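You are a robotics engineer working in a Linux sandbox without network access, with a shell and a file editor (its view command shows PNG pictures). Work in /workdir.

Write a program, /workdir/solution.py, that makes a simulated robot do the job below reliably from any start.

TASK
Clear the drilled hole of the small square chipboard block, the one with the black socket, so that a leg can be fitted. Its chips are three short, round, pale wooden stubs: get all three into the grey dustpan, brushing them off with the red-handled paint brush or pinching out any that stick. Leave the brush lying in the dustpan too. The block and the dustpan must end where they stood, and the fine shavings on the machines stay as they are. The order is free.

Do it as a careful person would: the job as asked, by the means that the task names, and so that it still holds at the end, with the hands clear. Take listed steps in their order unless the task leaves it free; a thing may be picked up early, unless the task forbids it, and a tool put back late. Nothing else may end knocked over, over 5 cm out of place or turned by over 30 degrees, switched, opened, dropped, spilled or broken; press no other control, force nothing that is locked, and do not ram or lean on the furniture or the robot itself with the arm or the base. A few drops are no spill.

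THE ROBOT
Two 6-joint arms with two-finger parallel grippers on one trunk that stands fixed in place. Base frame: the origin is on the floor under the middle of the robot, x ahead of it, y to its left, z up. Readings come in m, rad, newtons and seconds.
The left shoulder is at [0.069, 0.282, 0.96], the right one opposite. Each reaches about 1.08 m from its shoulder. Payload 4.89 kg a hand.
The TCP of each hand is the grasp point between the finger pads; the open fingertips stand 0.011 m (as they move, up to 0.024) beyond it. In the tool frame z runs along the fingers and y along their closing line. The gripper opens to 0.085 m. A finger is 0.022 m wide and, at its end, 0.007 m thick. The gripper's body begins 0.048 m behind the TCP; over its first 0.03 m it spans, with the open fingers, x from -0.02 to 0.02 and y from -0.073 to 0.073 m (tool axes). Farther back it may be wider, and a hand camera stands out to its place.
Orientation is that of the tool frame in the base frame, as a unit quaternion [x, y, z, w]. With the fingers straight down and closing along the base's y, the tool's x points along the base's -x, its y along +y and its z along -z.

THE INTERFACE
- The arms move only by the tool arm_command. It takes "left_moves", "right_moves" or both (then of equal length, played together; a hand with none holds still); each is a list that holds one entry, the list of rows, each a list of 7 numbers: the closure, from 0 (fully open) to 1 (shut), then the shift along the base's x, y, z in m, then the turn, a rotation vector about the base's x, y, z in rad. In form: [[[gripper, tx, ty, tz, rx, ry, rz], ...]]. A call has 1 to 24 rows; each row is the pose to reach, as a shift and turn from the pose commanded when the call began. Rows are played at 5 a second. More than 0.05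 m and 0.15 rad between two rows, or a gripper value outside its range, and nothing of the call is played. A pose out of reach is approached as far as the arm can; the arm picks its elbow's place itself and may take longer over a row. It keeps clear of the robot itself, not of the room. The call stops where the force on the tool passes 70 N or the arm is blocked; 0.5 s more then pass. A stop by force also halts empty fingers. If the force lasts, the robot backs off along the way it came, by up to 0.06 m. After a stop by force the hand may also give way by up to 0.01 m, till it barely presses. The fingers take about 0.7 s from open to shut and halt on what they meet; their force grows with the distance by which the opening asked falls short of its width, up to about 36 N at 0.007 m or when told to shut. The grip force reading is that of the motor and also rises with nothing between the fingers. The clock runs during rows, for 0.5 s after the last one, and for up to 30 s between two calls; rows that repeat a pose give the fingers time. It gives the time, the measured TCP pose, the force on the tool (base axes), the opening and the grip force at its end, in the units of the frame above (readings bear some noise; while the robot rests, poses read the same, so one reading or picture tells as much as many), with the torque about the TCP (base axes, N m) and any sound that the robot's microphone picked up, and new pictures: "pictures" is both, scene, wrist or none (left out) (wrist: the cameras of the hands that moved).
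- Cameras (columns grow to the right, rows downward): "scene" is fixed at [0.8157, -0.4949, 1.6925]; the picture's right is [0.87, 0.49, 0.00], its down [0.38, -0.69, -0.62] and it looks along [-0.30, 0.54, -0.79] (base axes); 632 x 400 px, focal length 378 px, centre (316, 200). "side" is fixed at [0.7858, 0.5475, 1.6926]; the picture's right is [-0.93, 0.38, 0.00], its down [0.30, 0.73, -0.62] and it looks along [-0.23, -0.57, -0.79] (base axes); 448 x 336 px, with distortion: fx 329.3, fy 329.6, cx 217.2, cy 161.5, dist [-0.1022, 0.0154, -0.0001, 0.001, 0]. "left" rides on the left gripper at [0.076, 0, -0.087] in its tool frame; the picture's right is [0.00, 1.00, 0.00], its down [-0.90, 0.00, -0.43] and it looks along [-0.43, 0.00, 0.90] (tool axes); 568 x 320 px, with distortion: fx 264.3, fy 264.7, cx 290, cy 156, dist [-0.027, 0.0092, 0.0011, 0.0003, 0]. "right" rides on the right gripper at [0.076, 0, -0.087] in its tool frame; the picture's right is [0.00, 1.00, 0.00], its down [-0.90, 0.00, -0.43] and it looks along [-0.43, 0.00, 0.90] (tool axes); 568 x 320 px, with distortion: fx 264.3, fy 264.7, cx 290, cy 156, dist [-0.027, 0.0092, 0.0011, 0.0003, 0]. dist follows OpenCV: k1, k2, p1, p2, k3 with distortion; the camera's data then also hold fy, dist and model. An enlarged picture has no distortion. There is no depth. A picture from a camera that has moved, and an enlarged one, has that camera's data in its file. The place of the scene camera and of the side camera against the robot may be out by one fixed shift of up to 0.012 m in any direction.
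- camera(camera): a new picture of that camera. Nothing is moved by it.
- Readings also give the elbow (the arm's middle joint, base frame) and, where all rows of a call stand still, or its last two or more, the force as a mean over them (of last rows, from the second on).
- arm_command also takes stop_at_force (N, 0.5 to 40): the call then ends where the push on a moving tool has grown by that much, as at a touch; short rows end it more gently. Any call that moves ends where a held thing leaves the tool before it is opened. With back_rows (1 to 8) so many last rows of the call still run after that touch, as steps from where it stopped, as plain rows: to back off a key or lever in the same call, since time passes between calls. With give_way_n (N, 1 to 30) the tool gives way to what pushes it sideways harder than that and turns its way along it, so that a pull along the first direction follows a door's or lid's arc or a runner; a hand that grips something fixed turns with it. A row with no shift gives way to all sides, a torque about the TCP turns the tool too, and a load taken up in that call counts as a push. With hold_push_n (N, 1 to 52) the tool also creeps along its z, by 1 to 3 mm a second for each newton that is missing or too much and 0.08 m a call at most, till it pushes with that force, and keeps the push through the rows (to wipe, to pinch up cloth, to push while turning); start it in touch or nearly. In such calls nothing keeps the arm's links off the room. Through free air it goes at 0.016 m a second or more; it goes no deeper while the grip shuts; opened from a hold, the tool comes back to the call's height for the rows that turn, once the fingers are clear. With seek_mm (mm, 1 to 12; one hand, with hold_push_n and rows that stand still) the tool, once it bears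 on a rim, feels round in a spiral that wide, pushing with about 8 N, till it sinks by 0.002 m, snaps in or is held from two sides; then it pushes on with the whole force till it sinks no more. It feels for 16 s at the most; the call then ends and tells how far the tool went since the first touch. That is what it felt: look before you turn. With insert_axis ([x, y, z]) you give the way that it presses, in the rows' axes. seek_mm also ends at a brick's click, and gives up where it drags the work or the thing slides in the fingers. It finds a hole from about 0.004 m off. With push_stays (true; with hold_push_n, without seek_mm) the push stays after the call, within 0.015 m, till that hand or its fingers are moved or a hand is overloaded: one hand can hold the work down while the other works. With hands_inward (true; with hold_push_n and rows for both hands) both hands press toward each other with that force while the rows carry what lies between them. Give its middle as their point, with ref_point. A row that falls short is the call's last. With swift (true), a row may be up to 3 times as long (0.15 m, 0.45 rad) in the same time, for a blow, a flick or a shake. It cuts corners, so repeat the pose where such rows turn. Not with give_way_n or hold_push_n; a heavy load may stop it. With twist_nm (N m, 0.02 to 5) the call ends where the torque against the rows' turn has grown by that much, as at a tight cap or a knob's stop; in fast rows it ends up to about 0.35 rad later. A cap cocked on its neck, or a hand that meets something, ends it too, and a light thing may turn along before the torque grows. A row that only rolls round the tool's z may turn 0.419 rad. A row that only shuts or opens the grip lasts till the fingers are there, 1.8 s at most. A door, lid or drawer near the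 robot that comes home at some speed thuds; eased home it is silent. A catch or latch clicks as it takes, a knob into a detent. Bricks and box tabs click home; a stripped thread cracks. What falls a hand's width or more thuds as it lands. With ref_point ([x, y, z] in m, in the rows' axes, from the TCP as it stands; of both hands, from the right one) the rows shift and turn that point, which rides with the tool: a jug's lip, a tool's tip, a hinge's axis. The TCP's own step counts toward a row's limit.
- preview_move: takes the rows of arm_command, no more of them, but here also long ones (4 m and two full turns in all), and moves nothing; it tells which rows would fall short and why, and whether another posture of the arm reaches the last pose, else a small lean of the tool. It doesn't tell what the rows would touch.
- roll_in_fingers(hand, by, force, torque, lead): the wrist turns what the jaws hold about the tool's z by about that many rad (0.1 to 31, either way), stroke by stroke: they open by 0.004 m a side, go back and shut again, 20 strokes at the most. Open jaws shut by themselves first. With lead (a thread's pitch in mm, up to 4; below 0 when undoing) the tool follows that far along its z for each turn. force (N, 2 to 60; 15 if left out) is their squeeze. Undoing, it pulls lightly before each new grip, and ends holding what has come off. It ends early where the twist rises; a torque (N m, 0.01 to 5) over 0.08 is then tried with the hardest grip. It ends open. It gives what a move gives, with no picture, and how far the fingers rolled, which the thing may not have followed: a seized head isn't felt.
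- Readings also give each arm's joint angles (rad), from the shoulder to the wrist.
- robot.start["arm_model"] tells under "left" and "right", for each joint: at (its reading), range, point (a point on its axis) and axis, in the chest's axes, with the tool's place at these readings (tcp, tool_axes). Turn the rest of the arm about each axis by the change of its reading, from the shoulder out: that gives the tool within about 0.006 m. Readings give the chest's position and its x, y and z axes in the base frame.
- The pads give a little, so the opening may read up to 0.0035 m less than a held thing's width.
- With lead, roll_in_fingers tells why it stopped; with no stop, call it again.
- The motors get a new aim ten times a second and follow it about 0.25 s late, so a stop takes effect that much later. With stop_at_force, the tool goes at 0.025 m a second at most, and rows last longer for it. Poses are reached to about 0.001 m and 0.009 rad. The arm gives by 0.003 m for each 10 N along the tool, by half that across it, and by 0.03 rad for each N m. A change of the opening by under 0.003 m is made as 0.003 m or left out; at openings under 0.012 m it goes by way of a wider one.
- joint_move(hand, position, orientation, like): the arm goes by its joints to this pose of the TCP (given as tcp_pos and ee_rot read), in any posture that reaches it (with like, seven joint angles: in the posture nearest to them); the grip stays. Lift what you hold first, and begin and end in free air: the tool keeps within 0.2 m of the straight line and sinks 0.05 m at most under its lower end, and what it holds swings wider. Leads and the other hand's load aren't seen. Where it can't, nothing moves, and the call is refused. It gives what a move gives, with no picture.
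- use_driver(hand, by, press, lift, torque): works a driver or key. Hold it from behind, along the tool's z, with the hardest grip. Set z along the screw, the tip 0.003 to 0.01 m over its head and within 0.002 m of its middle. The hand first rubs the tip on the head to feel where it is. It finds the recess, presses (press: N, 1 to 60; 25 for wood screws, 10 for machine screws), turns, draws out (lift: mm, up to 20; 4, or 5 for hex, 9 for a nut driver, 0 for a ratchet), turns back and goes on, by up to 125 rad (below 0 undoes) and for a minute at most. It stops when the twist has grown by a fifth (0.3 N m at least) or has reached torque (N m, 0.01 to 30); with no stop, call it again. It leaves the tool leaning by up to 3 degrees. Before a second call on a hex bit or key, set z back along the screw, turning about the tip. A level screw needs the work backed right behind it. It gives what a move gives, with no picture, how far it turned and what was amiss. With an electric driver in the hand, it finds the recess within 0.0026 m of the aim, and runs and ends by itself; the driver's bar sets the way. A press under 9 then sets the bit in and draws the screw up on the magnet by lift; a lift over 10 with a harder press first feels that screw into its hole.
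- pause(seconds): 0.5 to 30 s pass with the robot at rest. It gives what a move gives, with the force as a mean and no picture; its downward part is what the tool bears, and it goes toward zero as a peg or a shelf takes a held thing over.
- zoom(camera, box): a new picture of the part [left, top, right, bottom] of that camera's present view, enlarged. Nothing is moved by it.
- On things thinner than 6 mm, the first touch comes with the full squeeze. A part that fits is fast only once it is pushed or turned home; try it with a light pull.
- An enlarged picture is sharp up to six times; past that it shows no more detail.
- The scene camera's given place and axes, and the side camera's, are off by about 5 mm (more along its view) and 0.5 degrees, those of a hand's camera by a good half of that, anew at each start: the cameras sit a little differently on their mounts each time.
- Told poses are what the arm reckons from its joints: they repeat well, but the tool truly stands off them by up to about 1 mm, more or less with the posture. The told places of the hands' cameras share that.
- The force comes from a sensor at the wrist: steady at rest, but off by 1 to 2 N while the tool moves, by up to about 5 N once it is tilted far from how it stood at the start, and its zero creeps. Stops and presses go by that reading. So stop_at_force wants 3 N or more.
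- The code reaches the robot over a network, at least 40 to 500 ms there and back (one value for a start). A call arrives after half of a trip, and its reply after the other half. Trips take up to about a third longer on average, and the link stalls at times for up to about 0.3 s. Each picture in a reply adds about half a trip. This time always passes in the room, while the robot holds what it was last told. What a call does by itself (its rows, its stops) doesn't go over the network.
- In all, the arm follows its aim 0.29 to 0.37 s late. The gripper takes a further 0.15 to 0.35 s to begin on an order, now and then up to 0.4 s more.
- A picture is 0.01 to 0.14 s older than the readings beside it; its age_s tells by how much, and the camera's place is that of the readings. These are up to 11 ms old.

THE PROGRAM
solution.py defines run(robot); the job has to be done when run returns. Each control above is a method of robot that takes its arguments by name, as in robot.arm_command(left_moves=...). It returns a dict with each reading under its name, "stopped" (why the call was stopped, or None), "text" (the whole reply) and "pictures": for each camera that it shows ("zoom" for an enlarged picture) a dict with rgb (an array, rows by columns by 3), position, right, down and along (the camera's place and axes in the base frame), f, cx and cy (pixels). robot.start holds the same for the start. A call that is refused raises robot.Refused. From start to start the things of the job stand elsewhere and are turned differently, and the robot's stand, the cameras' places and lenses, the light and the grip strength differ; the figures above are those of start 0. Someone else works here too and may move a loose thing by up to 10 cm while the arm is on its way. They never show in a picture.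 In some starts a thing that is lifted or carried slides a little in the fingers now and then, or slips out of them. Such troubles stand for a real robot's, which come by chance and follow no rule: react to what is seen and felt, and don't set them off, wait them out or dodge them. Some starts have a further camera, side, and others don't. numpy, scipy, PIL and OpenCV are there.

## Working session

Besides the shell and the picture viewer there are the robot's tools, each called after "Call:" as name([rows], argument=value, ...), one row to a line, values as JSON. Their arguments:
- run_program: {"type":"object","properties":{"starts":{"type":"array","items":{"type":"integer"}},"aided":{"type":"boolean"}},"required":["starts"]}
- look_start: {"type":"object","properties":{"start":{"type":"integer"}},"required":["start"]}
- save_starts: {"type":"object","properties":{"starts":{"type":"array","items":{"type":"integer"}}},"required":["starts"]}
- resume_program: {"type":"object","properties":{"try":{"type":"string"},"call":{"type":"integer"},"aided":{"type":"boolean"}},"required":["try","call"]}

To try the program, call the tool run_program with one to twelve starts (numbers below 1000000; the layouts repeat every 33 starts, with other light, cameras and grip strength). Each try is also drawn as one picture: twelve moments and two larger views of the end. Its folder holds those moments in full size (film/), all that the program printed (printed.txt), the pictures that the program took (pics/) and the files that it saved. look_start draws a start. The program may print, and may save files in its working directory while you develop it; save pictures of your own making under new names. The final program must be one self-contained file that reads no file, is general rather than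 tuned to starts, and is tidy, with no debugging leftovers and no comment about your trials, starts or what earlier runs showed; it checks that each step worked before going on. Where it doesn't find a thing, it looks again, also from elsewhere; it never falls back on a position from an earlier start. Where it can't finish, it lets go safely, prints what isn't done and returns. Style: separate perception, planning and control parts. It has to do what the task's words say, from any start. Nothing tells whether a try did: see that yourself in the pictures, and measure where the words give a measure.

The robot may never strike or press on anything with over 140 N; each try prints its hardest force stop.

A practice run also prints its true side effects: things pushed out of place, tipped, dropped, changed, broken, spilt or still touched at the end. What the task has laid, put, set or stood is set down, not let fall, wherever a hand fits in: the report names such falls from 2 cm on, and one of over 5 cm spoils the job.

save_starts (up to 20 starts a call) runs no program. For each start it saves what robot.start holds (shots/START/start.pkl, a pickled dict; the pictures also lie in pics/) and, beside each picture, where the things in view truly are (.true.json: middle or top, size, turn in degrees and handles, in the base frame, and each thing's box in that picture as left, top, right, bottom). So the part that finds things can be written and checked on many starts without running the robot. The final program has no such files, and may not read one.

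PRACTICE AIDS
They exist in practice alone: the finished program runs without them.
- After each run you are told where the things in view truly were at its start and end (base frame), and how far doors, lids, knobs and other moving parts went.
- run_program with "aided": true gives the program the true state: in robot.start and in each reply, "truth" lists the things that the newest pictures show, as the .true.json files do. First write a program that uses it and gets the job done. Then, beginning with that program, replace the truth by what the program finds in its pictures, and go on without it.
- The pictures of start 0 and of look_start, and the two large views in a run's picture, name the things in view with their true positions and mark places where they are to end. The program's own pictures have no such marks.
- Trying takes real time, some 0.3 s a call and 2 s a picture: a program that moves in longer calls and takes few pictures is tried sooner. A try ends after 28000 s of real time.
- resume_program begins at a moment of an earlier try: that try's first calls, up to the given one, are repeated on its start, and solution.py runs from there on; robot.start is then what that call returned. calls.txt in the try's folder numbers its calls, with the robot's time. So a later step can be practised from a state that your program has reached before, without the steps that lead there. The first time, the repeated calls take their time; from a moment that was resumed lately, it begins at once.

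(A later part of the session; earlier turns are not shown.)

```bash
cd /workdir && cat src/c_plan.py
```

```text
# --------------------------------------------------------------------------------------------
# Planning
# --------------------------------------------------------------------------------------------

@dataclass(frozen=True, eq=False)
class Grasp:
    """The tool's pose in a held thing's frame, the opening to come with, and the width to find.

    A hand that is short of room comes down aside of the thing, and its jaws draw the thing over.
    """
    tool: Pose
    opening: float
    width: float
    aside: float = 0.

    def on(self, thing):
        return thing * self.tool.shifted((0, self.aside, 0))


Transfer = namedtuple('Transfer', 'grasp place')
Stroke = namedtuple('Stroke', 'probe start end speed')

HOVER = 0.03
TRAVEL_GAP = 0.02
BLADE_GAP, BLADE_PITCH, STROKE_END = 0.0035, np.radians(70), -0.035
FLICK_SPEED, PUSH_SPEED = 0.72, 0.12
PAN_GRASP = Grasp(tool_pose((0.072, 0, 0.045), np.pi), 0.055, 2 * PAN_HANDLE_HALF)

STUB_BODY = balls(lattice(np.linspace(-0.015, 0.015, 5), [0], [0]), STUB_RADIUS)
BRUSH_BODY = balls(np.array([(x, side * max(brush_half_width(x) - 0.008, 0), 0.008)
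                             for x in np.linspace(-0.102, 0.102, 25) for side in (-1, 0, 1)]), 0.008)
PAN_OUTLINE = balls(np.vstack([lattice(np.linspace(PAN_LIP, PAN_BACK, 15), (-PAN_HALF, PAN_HALF), [0.01]),
                               lattice((PAN_LIP, PAN_BACK), np.linspace(-PAN_HALF, PAN_HALF, 17), [0.01]),
                               lattice(np.linspace(PAN_BACK, PAN_END, 9), (-0.011, 0.011), [0.04])]))


def best_first(ranked):
    """The items of (merit, item) pairs by falling merit."""
    return [item for _, item in sorted(ranked, key=lambda pair: -pair[0])]


def carried(pose, body):
    return np.c_[pose.at(body[:, :3]), body[:, 3]]


def hand_body(opening):
    """The hand as balls in the tool frame."""
    inner, tip = opening / 2, fingertip_reach(opening)
    half = np.vstack([balls(lattice(np.linspace(-0.011, 0.011, 5), (inner, inner + 0.007), (tip, tip - 0.0065))),
                      balls(lattice((-0.011, 0, 0.011), (inner, inner + 0.013), tip - np.array([0.0065, 0.02, 0.035]))),
                      [(0, inner + 0.012, tip - 0.052, 0.019), (0, 0.04 + 0.11 * opening, -0.068, 0.024)]])
    return np.vstack([half, half * (1, -1, 1, 1), balls(lattice([0], [0], (-0.09, -0.12, -0.15, -0.18)), 0.044),
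                      [(*HAND_CAMERA - (0, 0, 0.013), 0.036)]])


class Reach:
    """One arm's kinematics: which poses it can take, and by which way."""

    def __init__(self, start, side):
        model = start['arm_model'][side]
        chest = Pose(np.array(start['chest position']), Rotation.from_matrix(np.array(start['chest axes']).T))
        turning = np.any(model['axis'], axis=1)
        self.rest, self.limits, points, axes = (np.array(model[key])[turning]
                                                for key in ('at', 'range', 'point', 'axis'))
        self.points, self.axes = chest.at(points), chest.rot.apply(axes / np.linalg.norm(axes, axis=1)[:, None])
        self.tool = chest * Pose(np.array(model['tcp']), Rotation.from_matrix(np.array(model['tool_axes']).T))
        self.shoulder = self.points[1]

    def forward(self, joints):
        """A point on each joint's axis, each axis, and the tool's pose."""
        turns = Rotation.from_rotvec(self.axes * (joints - self.rest)[:, None]).as_matrix()
        matrix, shift, points, axes = np.eye(3), np.zeros(3), [], []
        for point, axis, turn in zip(self.points, self.axes, turns):
            points.append(matrix @ point + shift)
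            axes.append(matrix @ axis)
            shift, matrix = shift + matrix @ (point - turn @ point), matrix @ turn
        return np.array(points), np.array(axes), Pose(shift, Rotation.from_matrix(matrix)) * self.tool

    def solve(self, pose, joints):
        """The joint angles near these that reach the pose, with the elbow bent and the wrist not flat; or None."""
        for _ in range(30):
            points, axes, tool = self.forward(joints)
            error = np.r_[pose.pos - tool.pos, 0.3 * (pose.rot * tool.rot.inv()).as_rotvec()]
            if np.linalg.norm(error) < 0.001:
                within = (self.limits[:, 0] + 0.06 < joints) & (joints < self.limits[:, 1] - 0.06)
                return joints if within.all() and joints[2] > 0.25 and np.sin(joints[4]) > 0.25 else None
            jacobian = np.c_[np.cross(axes, tool.pos - points), 0.3 * axes].T
            change = jacobian.T @ np.linalg.solve(jacobian @ jacobian.T + 1e-4 * np.eye(6), error)
            joints = joints + change * min(1, 0.4 / np.abs(change).max())
            joints[2], joints[5] = max(joints[2], 0.05), wrap(joints[5])
        return None

    def bearing(self, point):
        return np.arctan2(*(point - self.shoulder)[1::-1])

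    def attitude(self, pose):
        """The tool's lean ahead and aside, and its yaw as counted within the last joint's range."""
        axis = pose.rot.apply(UP)
        lean, toward = np.arccos(np.clip(-axis[2], -1, 1)), np.arctan2(axis[1], axis[0])
        yaw = (pose.rot.inv() * tool_pose(pose.pos, 0, lean, toward).rot).as_rotvec()[2]
        return np.r_[lean * heading(toward - yaw)[:2], self.bearing(pose.pos) + wrap(yaw - self.bearing(pose.pos))]

    def line(self, corners, step=0.04):
        """Poses from the first corner, left out, through the others, a row apart."""
        poses = []
        for start, end in zip(corners, corners[1:]):
            first, last = (np.r_[corner.pos, self.attitude(corner)] for corner in (start, end))
            rows = max(np.linalg.norm(last[:3] - first[:3]) / step, np.linalg.norm(last[3:] - first[3:]) / 0.12)
            poses += [tool_pose(row[:3], row[5], np.hypot(*row[3:5]), np.arctan2(row[4], row[3]) + row[5])
                      for row in np.linspace(first, last, int(np.ceil(rows - 1e-6)) + 1)[1:]]
        return poses

    def follows(self, poses, bench):
        """Whether the arm reaches these poses one after another with its links clear of the machines."""
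        joints, links = self.rest, []
        for pose in poses:
            solved = self.solve(pose, joints)
            if solved is None or (links and np.abs(solved - joints).max() > 0.6):
                return False
            joints = solved
            elbow, wrist, cross = self.forward(joints)[0][2:5]
            links += [np.linspace(elbow, wrist, 7), np.linspace(cross, pose.at((0, 0, -0.242)), 3)]
        return not links or clearance(balls(np.vstack(links), 0.06), bench.machines + [bench.slab()]) > 0.005

    def route(self, start, goal, body, bench, but=()):
        """A short way with room to spare between two poses for a hand of this bulk, or None."""
        solids = bench.solids(but) + [bench.slab()]

        def room(corners):
            swept = [carried(pose, body) for pose in [corners[0], *self.line(corners, 0.015)]]
            return min(clearance(np.vstack(swept), solids), TRAVEL_GAP)

        def way_up(end, top):
            axes, ranked = Rotation.from_euler('z', self.bearing(end.pos)), []
            for step, back in itertools.product(((0, 0), (0, 0.04), (0, -0.04), (-0.08, 0)), (0, 0.15)):
                aside = end.shifted(axes.apply([*step, 0]))
                way = [end, aside, aside.shifted(axes.apply([-back, 0, top - end.pos[2]]))]
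                ranked.append((room(way) - 0.02 * (np.hypot(*step) + back), way))
            return next((way for way in best_first(ranked) if self.follows(self.line(way), bench)), [end])

        def ways():
            yield [start, goal]
            for lift in (0, 0.03, 0.06, 0.12, 0.2):
                out, back = (way_up(end, max(start.pos[2], goal.pos[2]) + lift) for end in (start, goal))
                yield out + back[::-1]
            drawn_in = [end.shifted(-0.2 * heading(self.bearing(end.pos))) for end in (out[-1], back[-1])]
            yield out + drawn_in + back[::-1]

        if room([goal]) < 0.002 or not self.follows([goal], bench):
            return None
        ample = min(room([start]), room([goal])) - 0.002
        best, best_room = None, min(0.003, ample)
        for corners in ways():
            poses, gap = self.line(corners), room(corners)
            if gap > best_room and self.follows(poses, bench):
                best, best_room = poses, gap
                if gap > ample:
                    break
        return best


def viewpoints(target, distance, yaw, bearing):
    """Tool poses that show the target between the fingers and the picture's top, the plainest first."""
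    ahead = HAND_CAMERA + distance * np.array([-0.34, 0, 0.94])
    for lean, turn in itertools.product((0, 0.25, 0.5), (0, -0.4, 0.4)):
        rot = tool_pose(target, yaw + turn, lean, bearing).rot
        yield Pose(target - rot.apply(ahead), rot)


def bare_spots(bench, views):
    """Tool poses with the shut fingers on bare wood near the block and clear of it."""
    spots = level_grid(bench.block.pos, 0.14, 0.02, bench.level).reshape(-1, 3)
    around = spots[:, None] + lattice((-0.02, 0, 0.02), (-0.02, 0, 0.02), [0])
    spots = spots[blend(view.read('wood', around) for view in views).min(axis=1) > 0.3]
    poses = [tool_pose(spot + fingertip_reach(0) * UP, 0) for spot in spots]
    solids = bench.solids()
    return sorted(poses, key=lambda pose: np.linalg.norm(pose.pos - bench.block.pos)
                  - 5 * min(clearance(carried(pose, hand_body(0)), solids), 0.03))


def brush_grasp(x, lean, flipped, play, aside=0.):
    """The jaws across the lying brush at x, leaning toward its tip, the fingertips just off the floor."""
    width = 2 * brush_half_width(x + np.array([-0.008, 0.008])).max()
    tool = tool_pose((x + 0.005 * np.sin(lean), 0, 0.002 + 0.011 * abs(np.sin(lean))), np.pi * flipped, lean)
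    return Grasp(tool.shifted(-tool.rot.apply(UP) * fingertip_reach(width)),
                 min(width + 2 * (play + abs(aside)), JAW_OPEN), width, aside)


SWEEPING_GRASPS = [brush_grasp(-0.035, np.radians(45), True, play) for play in (0.013, 0.006)]


def carrying_grasps(bench):
    """Grasps on the brush: upright and at its waist by choice, others where they have more room."""
    ranked = []
    for x, lean, flipped, (play, aside) in itertools.product(
            (-0.035, -0.075, 0.037, 0.075), np.radians(range(-45, 46, 15)), (False, True),
            ((0.012, 0), (0.006, 0), (0.006, 0.011), (0.006, -0.011))):
        grasp = brush_grasp(x, lean, flipped, play, aside)
        room = finger_room(bench, bench.brush, grasp.on(bench.brush), grasp.opening)
        cost = 0.04 * abs(x + 0.035) + 0.003 * abs(lean) + 0.2 * abs(aside) - 0.4 * play
        ranked.append((min(room, 0.015) - cost, grasp))
    return best_first(ranked)


def stub_grasps(stub, bench, bearing):
    """Pinches across the stub and over its ends, the ones with most room for the fingers first."""
    fixed = replace(bench, stubs=[]).solids() + [bench.slab(), bench.pan_floor()]
    pinches = [(0, x, 0, opening, 2 * STUB_RADIUS) for x in (0, -0.008, 0.008, -0.016, 0.016)
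               for opening in (0.026, 0.018)]
    if abs(stub.pitch) < 0.15:
        pinches += [(np.pi / 2, 0, y, 0.052, 2 * STUB_HALF) for y in (0, -0.005, 0.005)]
    ranked = []
    for (turn, x, y, opening, width), lean in itertools.product(pinches, (0, 0.25, 0.5)):
        yaw = bearing + wrap(2 * (stub.yaw + turn - bearing)) / 2
        toward = yaw + np.pi / 2 * round(wrap(bearing - yaw) / (np.pi / 2))
        if lean and abs(wrap(toward - yaw)) > 0.1:
            continue
        point = stub.at((x, y, 0))
        for depth in (0.0035, 0.002) if abs(stub.pitch) < 0.15 else (0.012, 0.008, 0.005, 0.002):
            tool = tool_pose(point + (0.011 * np.sin(lean) - depth) * UP, yaw, lean, toward)
            tool = tool.shifted(-tool.rot.apply(UP) * fingertip_reach(width))
            if clearance(carried(tool, hand_body(width)), fixed) > 0.0005:
                room = finger_room(bench, stub, tool, opening)
                merit = min(room, 0.004) + 0.2 * min(opening - width, 0.016) - 0.1 * abs(x + y) - 0.004 * lean
                ranked.append((merit, Grasp(stub.inverse() * tool, opening, width)))
                break
    return best_first(ranked)


def draw_out(stub, bench):
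    """The level shift that frees a gripped stub from under the socket's flange before it is lifted."""
    away = (stub.pos - bench.block.pos) * (1, 1, 0)
    beside_socket = SOCKET_RADIUS < np.linalg.norm(away) < SOCKET_RADIUS + STUB_HALF + 0.008
    return away * (0.012 / np.linalg.norm(away) if beside_socket else 0)


def places_in_pan(bench, thing, body, height, spots, yaws):
    """Poses for a thing on the pan's floor, those farthest from the walls and from other things first."""
    others = replace(bench, pan=None).solids([thing])
    walls = [Solid(bench.pan, *box) for box in PAN_BOXES]
    ranked = []
    for (x, y, _), yaw in itertools.product(spots, yaws):
        place = bench.pan * Pose.level((x, y, PAN_FLOOR + height), yaw)
        lying = carried(place, body)
        if in_pan(bench.pan, lying[:, :3], 0, PAN_LIP).all() and clearance(lying, walls) > 0.006:
            merit = (min(clearance(lying, others), 0.014) + min(clearance(lying, walls), 0.014)
                     - 0.1 * np.hypot(x + 0.04, y))
            ranked.append((merit, place))
    return best_first(ranked)


def stub_places(bench, stub):
    places = places_in_pan(bench, stub, STUB_BODY, STUB_RADIUS,
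                           lattice(np.arange(-0.08, 0.011, 0.015), np.arange(-0.075, 0.076, 0.025), [0]),
                           np.radians(np.arange(0, 360, 45)))
    others = bench.solids([stub])
    return [place for place in places if clearance(carried(place, STUB_BODY), others) > 0.004]


def brush_places(bench):
    return places_in_pan(bench, bench.brush, BRUSH_BODY, 0,
                         lattice(np.arange(-0.088, -0.03, 0.011), np.arange(-0.07, 0.071, 0.014), [0]),
                         np.radians(np.arange(0, 360, 10)))


def handover_places(bench):
    """Poses for the brush aslant in the pan, with its handle at the lip, where the other hand can take it."""
    return [bench.pan * Pose.level((-0.07, -0.005, PAN_FLOOR), np.radians(yaw)) for yaw in (45, 55, 35)]


def finger_room(bench, thing, tool, opening):
    """The hand's least gap to other things as it comes down to this pose with its jaws at this opening."""
    hand = [carried(tool.shifted(rise * UP), hand_body(opening)) for rise in (HOVER, 0.015, 0.003)]
    return clearance(np.vstack(hand), bench.solids([thing]))


def fits(reach, bench, thing, tool, opening):
    return finger_room(bench, thing, tool, opening) > 0.002 and reach.follows([tool.shifted(HOVER * UP), tool], bench)


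def fitting_places(reach, bench, thing, grasp, places):
    """Those of the places where the hand can set the thing down and open."""
    return (place for place in places if fits(reach, bench, thing, place * grasp.tool, grasp.width + 0.014))


def plan_transfer(reach, start, bench, thing, body, grasps, places):
    """A grasp and a place for a thing: of the first few that can be done, the shortest carry; or None."""
    def transfers():
        for grasp in grasps:
            above = grasp.on(thing).shifted(HOVER * UP)
            if not fits(reach, bench, thing, grasp.on(thing), grasp.opening):
                continue
            bulk = np.vstack([hand_body(grasp.width), carried(grasp.tool.inverse(), body)])
            for place in itertools.islice(fitting_places(reach, bench, thing, grasp, places), 2):
                carry = reach.route(above, (place * grasp.tool).shifted(HOVER * UP), bulk, bench, [thing])
                if carry is not None:
                    if reach.route(start, above, hand_body(grasp.opening), bench) is not None:
                        yield len(carry), Transfer(grasp, place)
                    break

    ranked = [(-rows - 8 * rank, transfer) for rank, (rows, transfer) in enumerate(itertools.islice(transfers(), 3))]
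    return best_first(ranked)[0] if ranked else None


def docked_pan(bench):
    """The pan's pose with its lip at the side of the block that faces it, before the stubs if the machines allow."""
    sides = bench.block.yaw + np.pi / 2 * np.arange(4)
    side = np.argmax([heading(yaw) @ (bench.pan.pos - bench.block.pos) for yaw in sides])
    lip = Pose.level(bench.block.pos + (BLOCK_HALF[side % 2] + 0.005) * heading(sides[side]), sides[side])
    middle = np.mean([lip.local(thing.pos)[1] for thing in [bench.block, *bench.stubs]])
    poses = (lip * Pose.level((-PAN_LIP, y, 0), 0)
             for y in sorted(np.arange(-0.07, 0.071, 0.005), key=lambda y: abs(y - 3 * middle)))
    return next((pose for pose in poses if clearance(carried(pose, PAN_OUTLINE), bench.machines) > 0.018
                 and bench.edge.local(pose.pos)[0] > 0.07), None)


def pan_slide(reach, bench, goal):
    """The tool's poses that slide the pan to a goal, swinging its handle round by the robot's side; or None."""
    start = bench.pan
    first, last = (bench.edge.yaw + (pose.yaw - bench.edge.yaw) % (2 * np.pi) for pose in (start, goal))
    solids = replace(bench, pan=None, stubs=[], brush=None if bench.brush_in_pan() else bench.brush).solids()
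    if abs(last - first) < 0.4:
        options = [[start, goal]]
    else:
        swing = [Pose.level(0.062 * heading(yaw), yaw) for yaw in np.linspace(first, last, 27)]
        pivots = (start.pos + goal.pos) / 2 + lattice(np.arange(-0.08, 0.081, 0.008), np.arange(-0.06, 0.061, 0.02), [0])
        outline = np.vstack([carried(pose, PAN_OUTLINE) for pose in swing])

        def room(pivot):
            return min(clearance(outline + np.r_[pivot, 0], solids), bench.edge.local(pivot)[0] - 0.04, 0.03)

        options = [[start, *(pose.shifted(pivot) for pose in swing), goal]
                   for pivot in sorted(pivots, key=room, reverse=True)[:10] if room(pivot) > 0.003]
    for corners in options:
        poses = reach.line([corner * PAN_GRASP.tool for corner in corners], 0.015)
        outline = [carried(pose * PAN_GRASP.tool.inverse(), PAN_OUTLINE) for pose in poses]
        if not poses or (clearance(np.vstack(outline), solids) > -0.004 and reach.follows(poses, bench)):
            return poses
    return None


def block_grasps(bench):
    """Grasps on the block's socket, by which the block can be slid."""
    return [Grasp(tool_pose((0, 0, BLOCK_TOP + 0.005 + fingertip_reach(2 * SOCKET_RADIUS)), yaw - bench.block.yaw),
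                  0.065, 2 * SOCKET_RADIUS) for yaw in (0, -0.8, 0.8)]


def blade_pose(tip, pan):
    """The brush's pose with its tip at a point, leaning back over the pan so that it would fall into it."""
    leaning = Pose.level(tip, pan.yaw + np.pi, BLADE_PITCH)
    return Pose(leaning.at((-BRUSH_HALF, 0, -0.002)), leaning.rot)


def blade_room(tips, pan, solids):
    """The room round the blade's lower edge, lifted a little, with its middle at each of these points."""
    edge = pan.rot.apply(lattice([0], np.linspace(-0.0215, 0.0215, 9), [0.004 + BLADE_GAP]))
    return clearance(balls((np.reshape(tips, (-1, 1, 3)) + edge).reshape(-1, 3), 0.004), solids)


def flick_for(stub, bench):
    """A quick stroke that sends a stub from the block into the pan; None if the brush cannot get behind it."""
    pan, height = bench.pan, bench.support(stub.pos[None])[0]
    (x, y, _), (behind, middle, _) = pan.local([stub.pos, bench.block.pos - 0.044 * pan.axis])
    if not height > PAN_FLOOR or abs(stub.pitch) > 0.15 or x < behind + 0.03:
        return None
    fixed = replace(bench, stubs=[], brush=None).solids()
    for lane in sorted(y + np.arange(-0.018, 0.019, 0.002), key=lambda lane: abs(lane - y)):
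        probe, start, end = pan.at([(behind, lane, BLOCK_TOP), (x - 0.07, lane, height + BLADE_GAP),
                                    (STROKE_END, lane, height + BLADE_GAP)])
        room = min(blade_room(np.linspace(start, end, 40), pan, fixed),
                   blade_room(probe + BLADE_GAP * UP, pan, bench.solids([bench.brush])))
        if room > 1.9 * BLADE_GAP and abs(lane - middle) < 0.07:
            return Stroke(probe, start, end, FLICK_SPEED)
    return None


def push_along(point, pan):
    """A slow stroke over the pan's floor, from the lip to the back, in the lane of a point."""
    lane, start = np.clip(pan.local(point)[1], -0.078, 0.078), PAN_LIP + 0.02
    return Stroke(*pan.at([(start, lane, 0.002), (start, lane, PAN_FLOOR + 0.003), (STROKE_END, lane, PAN_FLOOR + 0.003)]),
                  PUSH_SPEED)


def plan_sweep(bench):
    """The flicks and then the pushes that bring the stubs to the back of the pan, and the stubs that they move."""
    flicks, pushes, moved = [], [], []
    for stub in sorted(bench.stray_stubs(STROKE_END - 0.027), key=lambda stub: -stub.pos[2]):
        flick = flick_for(stub, bench)
        if flick or in_pan(bench.pan, stub.pos[None], 0.022, PAN_LIP + 0.022)[0]:
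            flicks += [flick] if flick else []
            pushes.append(push_along(flick.end if flick else stub.pos, bench.pan))
            moved.append(stub)
    return flicks + pushes, moved
```

```bash
cd /workdir && cat src/d_do.py; cat dev/p1.py; cat dev/dbg.py
```

```text
# --------------------------------------------------------------------------------------------
# Control
# --------------------------------------------------------------------------------------------

Load = namedtuple('Load', 'grasp body origin')


class Arm:
    """One arm: its commands, its latest readings and what it holds."""

    def __init__(self, robot, side):
        self.robot, self.side = robot, side
        self.reach = Reach(robot.start, side)
        self.mount, self.closure, self.load = np.zeros(6), 0., None
        self.read(robot.start)
        self.parking = tool_pose((self.reach.shoulder[0] + 0.35, 1.5 * self.reach.shoulder[1], self.pose.pos[2]), 0)

    def read(self, reply):
        self.pose = Pose(np.array(reply[self.side + '_tcp_pos']), Rotation.from_quat(reply[self.side + '_ee_rot']))
        self.opening = reply[self.side + '_width']

    def body(self):
        """The hand and its load as balls in the tool frame."""
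        load = [carried(self.load.grasp.tool.inverse(), self.load.body)] if self.load else []
        return np.vstack([hand_body(self.opening), *load])

    def look(self):
        return View(self.robot.camera(camera=self.side)['pictures'][self.side], self.pose, self.opening, self.mount)

    def play(self, poses, **options):
        """Run through the poses, a row each; tells whether the hand was stopped on the way."""
        for first in range(0, len(poses), 24):
            rows = [[self.closure, *(pose.pos - self.pose.pos), *(pose.rot * self.pose.rot.inv()).as_rotvec()]
                    for pose in poses[first:first + 24]]
            try:
                reply = self.robot.arm_command(**{self.side + '_moves': [np.array(rows).tolist()]}, **options)
            except self.robot.Refused as refusal:
                raise Trouble(f'a move was refused: {refusal}') from refusal
            self.read(reply)
            if self.load and self.opening < 0.4 * self.load.grasp.width:
                self.load = None
                raise Trouble(f'the {self.side} hand lost what it held')
            if reply['stopped']:
                return True
        return False

    def follow(self, poses):
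        stopped = self.play(poses)
        if poses and not stopped and not self.pose.near(poses[-1], 0.004, 0.03):
            stopped = self.play(self.reach.line([self.pose, poses[-1]])[:2])
        if stopped or (poses and not self.pose.near(poses[-1], 0.006, 0.04)):
            raise Trouble(f'the {self.side} hand did not get where it was sent')

    def move(self, *corners):
        self.follow(self.reach.line([self.pose, *corners]))

    def rise(self, height=HOVER):
        self.move(self.pose.shifted(height * UP))

    def feel(self, goal, force=4):
        """Creep toward the goal; tells whether a touch ended that."""
        return self.play(self.reach.line([self.pose, goal], 0.004), stop_at_force=force)

    def set_jaws(self, opening):
        self.load = None
        if self.closure != (closure := float(np.clip(1 - opening / JAW_OPEN, 0, 1))):
            self.closure = closure
            self.play([self.pose])


class Job:
    """The steps of the job; each looks at what it has brought about before the next begins."""

    def __init__(self, robot):
        self.left, self.right = Arm(robot, 'left'), Arm(robot, 'right')
        self.bench = Bench()
        self.pan_home = self.block_home = self.doubted = None
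        self.brush_hint, self.brush_laid = None, False
        self.sweeps_left = 2

    # ---- moving about ----

    def arms_for(self, point):
        return sorted((self.left, self.right), key=lambda arm: np.linalg.norm(point - arm.reach.shoulder))

    def park(self, arm):
        if not arm.pose.near(arm.parking, 0.02, 0.2):
            route = arm.reach.route(arm.pose, arm.parking, arm.body(), self.bench)
            if route is None:
                raise Trouble(f'the {arm.side} hand has no clear way back')
            arm.follow(route)

    def travel(self, arm, goals):
        """Take the hand to the first of the goals that it has a clear way to; tells whether there was one."""
        for goal in goals:
            route = arm.reach.route(arm.pose, goal, arm.body(), self.bench)
            if route is not None:
                self.park(self.right if arm is self.left else self.left)
                arm.follow(route)
                return True
        return False

    def hover(self, arm, tool, height=HOVER):
        if not self.travel(arm, [tool.shifted(height * UP)]):
            raise NoWay(f'the {arm.side} hand has no clear way there')

    # ---- looking ----

    def views(self, arm, target, distance, yaws=(0,)):
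        """A view of the target along each of these headings that the arm can look along."""
        arm.set_jaws(JAW_OPEN)
        bearing = arm.reach.bearing(target)
        return [arm.look() for yaw in yaws if self.travel(arm, viewpoints(target, distance, yaw, bearing))]

    def search(self, hint, distance, yaws):
        """Views of a place and then of places along the bench, the nearest first, as (place, views)."""
        along = self.bench.edge.at(lattice([0.15], np.arange(-0.9, 0.3, 0.2), [0]))
        hint = np.r_[hint[:2], self.bench.level]
        for target in [hint, *sorted(along, key=lambda place: np.linalg.norm(place - hint))]:
            if views := self.views(self.arms_for(target - 0.1 * heading(-np.pi / 2))[0], target, distance, yaws):
                yield target, views

    def locate_block_roughly(self):
        """Find the block from high up, where the hand is safe while the bench's level is not known."""
        arm, start = self.left, self.left.pose
        for shift in ((0, 0, 0), (0.12, 0, 0), (0.08, -0.2, 0), (0.08, 0.15, 0), (-0.1, 0, 0)):
            arm.move(start.shifted(np.array(shift)))
            first = arm.look()
            if block := find_block_at_any_level(first):
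                arm.move(tool_pose((block.pos[0] - 0.1, block.pos[1], start.pos[2]), -0.8))
                score, block = BLOCK.refine([first, arm.look()], block, 4)
                if score > BLOCK.least_score:
                    return block
        raise Trouble('the block was not found')

    def map_round_block(self, views):
        bench = self.bench
        centre = np.r_[bench.block.pos[:2], bench.level]
        bench.block = best_match(BLOCK.refine(views, Pose.level(centre, bench.block.yaw + turn))
                                 for turn in (0, np.pi / 2)).pose
        bench.edge = BENCH_EDGE.match(views, centre - (0.15, 0, 0), 0.12, NEARLY_SQUARE).pose
        bench.machines = find_machine(BORER, BORER_BOXES, views, bench, centre)
        bench.stubs = find_stubs(views, bench, centre, 0.2)

    def survey_left(self):
        """Find the block and what is round it, feel the bench's level and calibrate the left camera."""
        arm, bench = self.left, self.bench
        self.right.move(self.right.parking)
        bench.block = self.locate_block_roughly()
        bench.level = bench.block.pos[2]
        views = self.views(arm, bench.block.pos, 0.25, (-1.4, 0, 1.4))
        if len(views) < 2:
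            raise Trouble('the block is out of reach')
        bench.block = BLOCK.refine(views, bench.block, 4).pose
        bench.level = bench.block.pos[2]
        bench.level += calibrate(views, bench, bench.block.pos, known_level=False)[1]
        self.map_round_block(views)
        arm.set_jaws(0)
        if not (self.travel(arm, (spot.shifted(0.025 * UP) for spot in bare_spots(bench, views)))
                and arm.feel(arm.pose.shifted(-0.045 * UP))):
            raise Trouble('the bench was not felt')
        bench.level = arm.pose.pos[2] - fingertip_reach(0)
        arm.rise()
        arm.mount = calibrate(views, bench, bench.block.pos)[0]
        self.map_round_block(views)
        self.block_home = bench.block

    def survey_right(self):
        """Find the machines, the pan and the brush before the right arm, and calibrate its camera."""
        arm, bench = self.right, self.bench
        centre = bench.edge.at((0.16, bench.edge.local(arm.reach.shoulder)[1], 0))
        views = self.views(arm, centre, 0.44, (1.2, -0.6, 0))
        if not views:
            raise Trouble('the bench is out of the right arm\'s reach')
        arm.mount = calibrate(views, bench, centre)[0]
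        bench.machines += find_machine(PRESS, PRESS_BOXES, views, bench, centre)
        bench.machines += find_machine(SANDER, SANDER_BOXES, views, bench, centre)
        bench.pan, self.brush_hint = PAN.find(views, centre, 0.5, ANY_YAW), centre
        bench.brush = find_brush(views, bench, centre, 0.35)
        bench.pan = self.pan_home = bench.pan or self.seek_pan()
        bench.brush = bench.brush or self.seek_brush()

    def seek_pan(self):
        for target, views in self.search((self.bench.pan or self.bench.block).pos, 0.38, [0]):
            if pan := PAN.find(views, target, 0.3, ANY_YAW):
                return pan
        raise NoWay('the dustpan was not found')

    def seek_brush(self):
        for target, views in self.search(self.brush_hint, 0.34, (1.2, -0.8, 0)):
            if brush := find_brush(views, self.bench, target, 0.25):
                return brush
        raise NoWay('the brush was not found')

    def inspect(self):
        """Look over the pan and the block; then look farther for whatever that does not show."""
        bench, arm, known = self.bench, self.left, self.bench.stubs
        floor, block = bench.pan.at((-0.08, 0, 0)), bench.block.pos - 0.03 * bench.edge.rot.apply([0, 1, 0])
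        views = self.views(arm, floor, 0.3, (1.2, 0, -1.2)) + self.views(arm, block, 0.24)
        if not views:
            raise NoWay('the left hand cannot look at the work')
        bench.block = find_block(views, bench)
        bench.pan = PAN.find(views, bench.pan.pos, 0.12, ANY_YAW) or self.seek_pan()
        self.brush_hint = bench.brush.pos if bench.brush else self.brush_hint
        bench.brush = find_brush(views, bench, floor, 0.13)
        for targets in ([], [block], bench.edge.at(lattice((0.08, 0.26), bench.edge.local(block)[1] + np.array([-0.35, 0]), [0]))):
            views += [view for target in targets for view in self.views(arm, target, 0.28, (-1.2, 1.2))]
            seen = find_stubs(views, bench, (floor + block) / 2, 0.35)
            bench.stubs = (seen + bench.covered(known, seen))[:STUB_COUNT]
            if len(bench.stubs) == STUB_COUNT or not self.brush_laid:
                break
        bench.brush = bench.brush or self.seek_brush()

    # ---- handling ----

    def take(self, arm, shape, thing, grasp, body, height=HOVER):
        """Make sure from close by that the thing is still there, come down round it and grip it."""
        tool = grasp.on(thing)
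        arm.set_jaws(grasp.opening)
        self.hover(arm, tool, height)
        if not (self.doubted and thing.near(self.doubted, 0.006, 0.1)) and not shape.shown(arm.look(), thing):
            self.doubted = thing
            raise Trouble('the thing is not where it was seen')
        if arm.feel(tool) and not arm.pose.near(tool, 0.003, 0.1):
            raise Trouble('something is in the way of the fingers')
        arm.set_jaws(0)
        if not 0.6 * grasp.width < arm.opening < grasp.width + 0.01:
            arm.set_jaws(grasp.opening)
            raise Trouble('the jaws did not shut on the thing as meant')
        arm.load = Load(grasp, body, thing)

    def release(self, arm, height=HOVER):
        arm.set_jaws(min(arm.opening + 0.014, JAW_OPEN))
        arm.rise(height)

    def put(self, arm, place):
        """Set what the hand holds down at a place, by feel."""
        tool = place * arm.load.grasp.tool
        self.hover(arm, tool)
        arm.feel(tool.shifted(-0.005 * UP))
        self.release(arm)

    def free_hands(self):
        """After a trouble, set down whatever is still held and lift the hands clear."""
        for arm in (self.left, self.right):
            with suppress(Trouble):
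                if arm.load and arm.load.origin:
                    self.put(arm, arm.load.origin)
            with suppress(Trouble):
                if arm.load:
                    arm.feel(arm.pose.shifted((self.bench.level - arm.pose.pos[2]) * UP))
                    self.release(arm)
                elif arm.pose.pos[2] < self.bench.level + 0.1:
                    arm.rise()

    def slide(self, shape, thing, grasp, body, poses):
        """Grip a thing with the left hand, slide it over the bench through the tool's poses and let go."""
        arm = self.left
        self.take(arm, shape, thing, grasp, body, PAN_WALL)
        arm.load = arm.load._replace(origin=None)
        arm.follow(poses)
        self.release(arm, PAN_WALL)

    def take_brush(self, arm, grasp):
        self.take(arm, BRUSH, self.bench.brush, grasp, BRUSH_BODY)
        self.brush_hint, self.bench.brush, self.brush_laid = self.bench.brush.pos, None, False
        arm.rise()

    def put_brush(self, arm, place):
        self.brush_hint = place.pos
        self.put(arm, place)
        self.bench.brush, self.brush_laid = place, True

    # ---- the steps ----

    def move_brush(self, places):
        """Lay the brush at one of the places, with whichever hand can, or else anywhere in the pan."""
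        bench = self.bench
        if bench.brush is None:
            raise NoWay('the brush is not in sight')
        grasps = carrying_grasps(bench)
        for wanted, arm in itertools.product((places, brush_places(bench)), self.arms_for(bench.brush.pos)):
            if transfer := plan_transfer(arm.reach, arm.pose, bench, bench.brush, BRUSH_BODY, grasps, wanted):
                self.take_brush(arm, transfer.grasp)
                return self.put_brush(arm, transfer.place)
        raise NoWay('no hand can take the brush')

    def slide_pan(self, goal):
        """Slide the pan over the bench by its handle, with what lies in it."""
        poses = pan_slide(self.left.reach, self.bench, goal)
        if poses is None:
            raise NoWay('there is no room to slide the dustpan')
        self.slide(PAN, self.bench.pan, PAN_GRASP, PAN_OUTLINE, poses)
        self.bench.move_pan(goal)

    def slide_block_home(self):
        reach, bench = self.left.reach, self.bench
        home = Pose.level(self.block_home.pos, bench.block.yaw + wrap(4 * (self.block_home.yaw - bench.block.yaw)) / 4)
        for grasp in block_grasps(bench):
            poses = reach.line([grasp.on(bench.block), grasp.on(home)], 0.01)
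            if fits(reach, bench, bench.block, grasp.on(bench.block), grasp.opening) and reach.follows(poses, bench):
                self.slide(BLOCK, bench.block, grasp, STUB_BODY, poses)
                bench.block = home
                return
        raise NoWay('the block cannot be slid back')

    def make_stroke(self, stroke):
        """Feel for the surface with the brush's tip, to learn how it sits in the fingers, and sweep at once."""
        arm, bench = self.left, self.bench

        def tool(tip):
            return blade_pose(tip, bench.pan) * arm.load.grasp.tool

        def above(tip):
            return tool(np.r_[tip[:2], bench.level + SOCKET_TOP + 0.025])

        self.hover(arm, above(stroke.probe), 0)
        touched = arm.feel(tool(stroke.probe - 0.006 * UP), 3)
        slip = (arm.pose.pos[2] - tool(stroke.probe).pos[2]) * UP
        if not touched or slip[2] > 0.02:
            raise Trouble('the brush has shifted in the fingers')
        start, end = tool(stroke.start + slip), tool(stroke.end + slip)
        arm.play([start, start, *arm.reach.line([start, end], stroke.speed / 5)], swift=True)
        arm.move(above(stroke.end))

    def sweep(self):
        """Take the brush, sweep the stubs to the back of the pan and lay the brush down before them."""
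        arm, bench = self.left, self.bench
        grasp = next((grasp for grasp in SWEEPING_GRASPS if bench.brush and abs(bench.brush.pitch) < 0.1
                      and fits(arm.reach, bench, bench.brush, grasp.on(bench.brush), grasp.opening)), None)
        if grasp is None:
            return self.move_brush(handover_places(bench))
        strokes, moved = plan_sweep(bench)
        self.take_brush(arm, grasp)
        for stroke in strokes:
            self.make_stroke(stroke)
        self.sweeps_left -= 1
        swept = [Pose.level(stroke.end + 0.02 * bench.pan.axis, bench.pan.yaw) for stroke in strokes[-len(moved):]]
        bench.stubs = [stub for stub in bench.stubs if stub not in moved] + swept
        self.put_brush(arm, next(fitting_places(arm.reach, bench, None, grasp, brush_places(bench)), arm.load.origin))

    def pinch(self):
        """Pinch up a stray stub and lay it on a free part of the pan's floor."""
        bench = self.bench
        for stub in sorted(bench.stray_stubs(), key=lambda stub: -stub.pos[2]):
            for arm in self.arms_for(stub.pos + (0, 0.1, 0)):
                views = self.views(arm, stub.pos, 0.19, (-0.9, 0.3))
                seen = find_stubs(views, bench, stub.pos, 0.06) if views else []
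                close = min(seen, key=lambda other: np.linalg.norm(other.pos - stub.pos), default=stub)
                bench.stubs = [close if other is stub else other for other in bench.stubs]
                stub = close
                grasps, places = stub_grasps(stub, bench, arm.reach.bearing(stub.pos)), stub_places(bench, stub)
                if transfer := plan_transfer(arm.reach, arm.pose, bench, stub, STUB_BODY, grasps, places):
                    self.take(arm, STUB, stub, transfer.grasp, STUB_BODY)
                    bench.stubs.remove(stub)
                    drawn = arm.pose.shifted(draw_out(stub, bench))
                    arm.follow(arm.reach.line([arm.pose, drawn], 0.004) + arm.reach.line([drawn, drawn.shifted(HOVER * UP)]))
                    return self.put(arm, transfer.place)
        raise NoWay('no stray stub can be pinched')

    # ---- the course of the job ----

    def until(self, done, step, tries=8):
        """Do a step and inspect the outcome, over again until it is done; tells whether it is."""
        dead_ends = 0
        for _ in range(tries):
            if done() or dead_ends > 1:
                break
            for action in (step, self.inspect):
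                try:
                    action()
                except Trouble as trouble:
                    print(f'Setback: {trouble}.')
                    dead_ends += isinstance(trouble, NoWay)
                    self.free_hands()
        return done()

    def bring_pan(self, goal):
        return self.until(lambda: self.bench.pan.near(goal, 0.007, 0.05), lambda: self.slide_pan(goal), 4)

    def brush_stubs_off(self):
        """Hand the brush over in the pan, bring the pan's lip to the block and sweep."""
        bench = self.bench
        self.until(lambda: bench.brush and any(bench.brush.near(place, 0.025, 0.2) for place in handover_places(bench)),
                   lambda: self.move_brush(handover_places(bench)))
        if bench.brush_in_pan() and (dock := docked_pan(bench)) and self.bring_pan(dock):
            self.until(lambda: not (self.sweeps_left and set(plan_sweep(bench)[1]) & set(bench.stray_stubs())), self.sweep)

    def gather(self):
        """Get the brush, and every stub that the brush has left, into the pan."""
        bench = self.bench
        self.until(lambda: self.brush_laid and bench.brush_in_pan(), lambda: self.move_brush(brush_places(bench)))
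        self.until(lambda: not bench.stray_stubs(), self.pinch, 10)

    def restore(self):
        """Bring the block and the pan back to where they stood."""
        self.until(self.block_is_home, self.slide_block_home, 3)
        self.bring_pan(self.pan_home)

    def block_is_home(self):
        return (np.linalg.norm(self.bench.block.pos - self.block_home.pos) < 0.012
                and abs(wrap(4 * (self.bench.block.yaw - self.block_home.yaw))) < 4 * 0.15)

    def left_undone(self):
        bench = self.bench
        gathered = len(bench.stubs) - len(bench.stray_stubs())
        checks = [(gathered == STUB_COUNT, f'only {gathered} of {STUB_COUNT} stubs are seen in the dustpan'),
                  (bench.brush_in_pan(), 'the brush does not lie in the dustpan'),
                  (bench.pan.near(self.pan_home, 0.02, 0.2), 'the dustpan is not back in its place'),
                  (self.block_is_home(), 'the block is not in its place')]
        return [text for holds, text in checks if not holds]


def run(robot):
    job = Job(robot)
    try:
        job.survey_left()
        job.survey_right()
    except Trouble as trouble:
        undone = [f'nothing was cleared, since {trouble}']
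    else:
        for stage in (job.brush_stubs_off, job.gather, job.restore, job.gather):
            stage()
        undone = job.left_undone()
    for arm in (job.left, job.right):
        with suppress(Trouble):
            job.park(arm)
    print('Not done: ' + '; '.join(undone) + '.' if undone else 'The stubs and the brush lie in the dustpan.')
import pickle,json,glob,sys,time
exec(''.join(open('src/'+f).read() for f in('a_base.py','b_see.py','c_plan.py')))
def layout(s):
    th={}
    for k in (s,s+33):
      for f in glob.glob(f'shots/{k}/pics/*.true.json'):
        for t in json.load(open(f))['things']:
            if 'centre' in t: th[t['name'].split()[-1]]=t
    if 'block' in th: B=np.array(th['block']['centre'])
    else: B=np.array(th['dustpan']['centre'])+[0.05,0.272,0]
    B[2]=0.9; y0=min([0,-0.05,-0.1,-0.15,0.05],key=lambda y:abs(y-(B[1]-0.375)))
    if 'ram' in th: y0=th['ram']['centre'][1]
    y0=json.load(open('dev/y0.json'))[str(s)]
    b=Bench(0.9,Pose.level(B+[-0.15,0,0],0),Pose.level(B,0),Pose.level(B+[-0.05,-0.272,0],np.pi/2),Pose.level([*th['brush']['centre'][:2],0.9],np.radians(th['brush']['yaw'])))
    b.stubs=[Pose.level(B+d,np.pi/2) for d in([0,0,0.039],[0,-0.04,0.023],[-0.04,0,0.023])]
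    for c,boxes in(((B[0]+0.08,y0),PRESS_BOXES),((B[0]+0.005,y0-0.42),SANDER_BOXES),((B[0]-0.105,y0+0.492),BORER_BOXES)):
        b.machines+=[Solid(Pose.level([*c,0.9],0),*x) for x in boxes]
    st=pickle.load(open(f'shots/{s}/start.pkl','rb'))
    return b,Reach(st,'left'),Reach(st,'right'),y0
if __name__=='__main__':
  for s in range(33):
    b,L,R,y0=layout(s); t0=time.time()
    txt=''
    for k in range(2):
        for places in (handover_places(b),brush_places(b)):
            t=plan_transfer(R,tool_pose([b.block.pos[0]-0.06,-0.27,1.22],0),b,b.brush,BRUSH_BODY,carrying_grasps(b),places)
            if t: break
        if not t: txt+='none'; break
        g,pl=t; b0=b.brush
        body=np.vstack([hand_body(g.width),carried(g.tool.inverse(),BRUSH_BODY)])
        r=R.route((g.on(b0)).shifted(HOVER*UP),(pl*g.tool).shifted(HOVER*UP),body,b,[b0])
        r0=R.route(tool_pose([b.block.pos[0]-0.06,-0.27,1.22],0),(g.on(b0)).shifted(HOVER*UP),hand_body(g.opening),b)
        txt+='room %.0f att %s op %.0f %s yaw %.0f route %s in %s; '%(1e3*finger_room(b,b0,g.on(b0),g.opening),np.degrees(R.attitude(g.on(b0))).round(),g.opening*1e3+g.aside*1e6,np.round(g.tool.pos*1e3),np.degrees(pl.yaw),r and (len(r),float(round(max(p.pos[2] for p in r),3))),r0 and len(r0)); b.brush=pl
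        if len(places)==3: break
    t1=time.time()
    d=docked_pan(b); sl=d and pan_slide(L,b,d); t2=time.time()
    home=b.pan; b.move_pan(d); g2=fits(L,b,b.brush,b.brush*SWEEPING_GRASPS[0].tool,0.05)
    ss=[next(strokes_for(x,b),None) for x in b.stubs]; back=pan_slide(L,b,home)
    print(s,y0,txt,bool(sl and back and g2 and all(ss)),'%.1f %.1f %.1f'%(t1-t0,t2-t1,time.time()-t2))


# ---------------- development logging ----------------
import time as _time
import pickle as _pickle, builtins as _b
_T = {}; _LOG = []; _ST = []
def print(*a):
    t = ' '.join(map(str, a)); _LOG.append(t)
    if t[:1] not in '# ': _b.print(t)
def _pl(p): return None if p is None else (p.pos.copy(), p.rot.as_quat())
def _state(j, name):
    b = j.bench
    _ST.append(dict(n=j.left.robot.n, name=name, level=b.level, edge=_pl(b.edge), block=_pl(b.block), pan=_pl(b.pan), brush=_pl(b.brush), stubs=[_pl(s) for s in b.stubs],
        machines=[(_pl(m.frame), m.low, m.high) for m in b.machines], left=_pl(j.left.pose), right=_pl(j.right.pose), mounts=(j.left.mount, j.right.mount), truth=dict(_T)))
def _fmt(p):
    return 'None' if p is None else ('(%.0f %.0f %.0f y%.0f p%.0f)' % (*(p.pos * 1e3), np.degrees(p.yaw), np.degrees(p.pitch))).replace(' p-0)', ')').replace(' p0)', ')')
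def _tr(n):
    return ''.join('(%.0f %.0f %.0f y%.0f t%s)' % (*(np.array(t['centre']) * 1e3), t['yaw'], t.get('tilt')) for t in _T.get(n, []))
class _R:
    def __init__(s, r):
        s.r = r; s.start = r.start; s.Refused = r.Refused; s.n = 0; s.t = 0
    def note(s, rep):
        s.n += 1; new = {}
        for t in rep.get('truth') or []:
            if 'centre' in t: new.setdefault(t['name'].split()[-1], []).append(t)
        _T.update(new); s.t = rep.get('time', s.t); return rep
    def camera(s, **k): return s.note(s.r.camera(**k))
    def arm_command(s, **k):
        rep = s.last = s.note(s.r.arm_command(**k))
        if rep['stopped'] and 'changed by as much' not in rep['stopped']: print('   STOP', s.n, rep['stopped'][:110])
        return rep
def _log(name, after):
    f = getattr(Job, name)
    def g(self, *a, **k):
        t0 = _time.process_time()
        try: r = f(self, *a, **k)
        except Trouble as e:
            print('#%d %s FAILED %s' % (self.left.robot.n, name, e)); _state(self, name + ' FAILED')
            if 'sent' in str(e): print('   ', self.left.robot.last['text'][:400].replace('\n', ' '))
            if 'jaws' in str(e) or 'way of' in str(e) or 'shifted' in str(e): print('    widths', _W[-3:], 'short by %.1f' % (_SL[0] * 1e3 + 6))
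            raise
        print('#%d t%.0f c%.0f %s %s' % (self.left.robot.n, self.left.robot.t, _time.process_time() - t0, name, after(self, *a)))
        _state(self, name)
        return r
    setattr(Job, name, g)
_log('survey_left', lambda j: str(np.round(j.left.mount * 1e3, 1)) + 'level %.4f block %s T%s stubs %s edge %s mach %d' % (j.bench.level, _fmt(j.bench.block), _tr('block'), ' '.join(map(_fmt, j.bench.stubs)), _fmt(j.bench.edge), len(j.bench.machines)))
_log('survey_right', lambda j: 'brush %s T%s pan %s mach %s' % (_fmt(j.bench.brush), _tr('brush'), _fmt(j.bench.pan), ' '.join({_fmt(m.frame): 0 for m in j.bench.machines})))
_log('inspect', lambda j: 'pan %s T%s brush %s T%s block %s T%s\n      %s T%s' % (_fmt(j.bench.pan), _tr('dustpan'), _fmt(j.bench.brush), _tr('brush'), _fmt(j.bench.block), _tr('block'), ''.join(map(_fmt, j.bench.stubs)), _tr('dowel')))
_log('take', lambda j, arm, sh, th, g, *b: '%s at %s open %.3f w %.4f got %.4f' % (arm.side, np.round(g.tool.pos * 1e3), g.opening, g.width, arm.opening))
_log('put', lambda j, arm, p: _fmt(p))
_log('make_stroke', lambda j, s: 'slip %.1f %s -> %s v%.2f' % (_SL[0] * 1e3, np.round((s.start - j.bench.block.pos) * 1e3), np.round((s.end - j.bench.block.pos) * 1e3), s.speed))
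_SL = [0]; _W = []
_sj = Arm.set_jaws
def _sjw(self, o): _sj(self, o); _W.append(round(self.opening, 4))
Arm.set_jaws = _sjw
_feel = Arm.feel
def _fl(self, goal, force=4):
    r = _feel(self, goal, force); _SL[0] = self.pose.pos[2] - goal.pos[2] - 0.006; return r
Arm.feel = _fl
_shown = Shape.shown
def _sh(self, view, pose):
    vis = sum(np.abs(l[:, 3]) @ view.read(c, self.placed(l[:, :3], pose, view))[1] for (c, _), l in self.layers.items())
    print('   shown %.2f of %.2f' % (self.score([view], pose) / max(vis, 1e-6), vis)); return _shown(self, view, pose)
Shape.shown = _sh
_run = run
_log('pinch', lambda j: '')
def run(robot):
    r = _R(robot)
    try: _run(r)
    finally:
        open('log.txt', 'w').write('\n'.join(_LOG) + '\n')
        _pickle.dump(dict(states=_ST, start={k: v for k, v in robot.start.items() if k != 'pictures'}), open('states.pkl', 'wb'))
```

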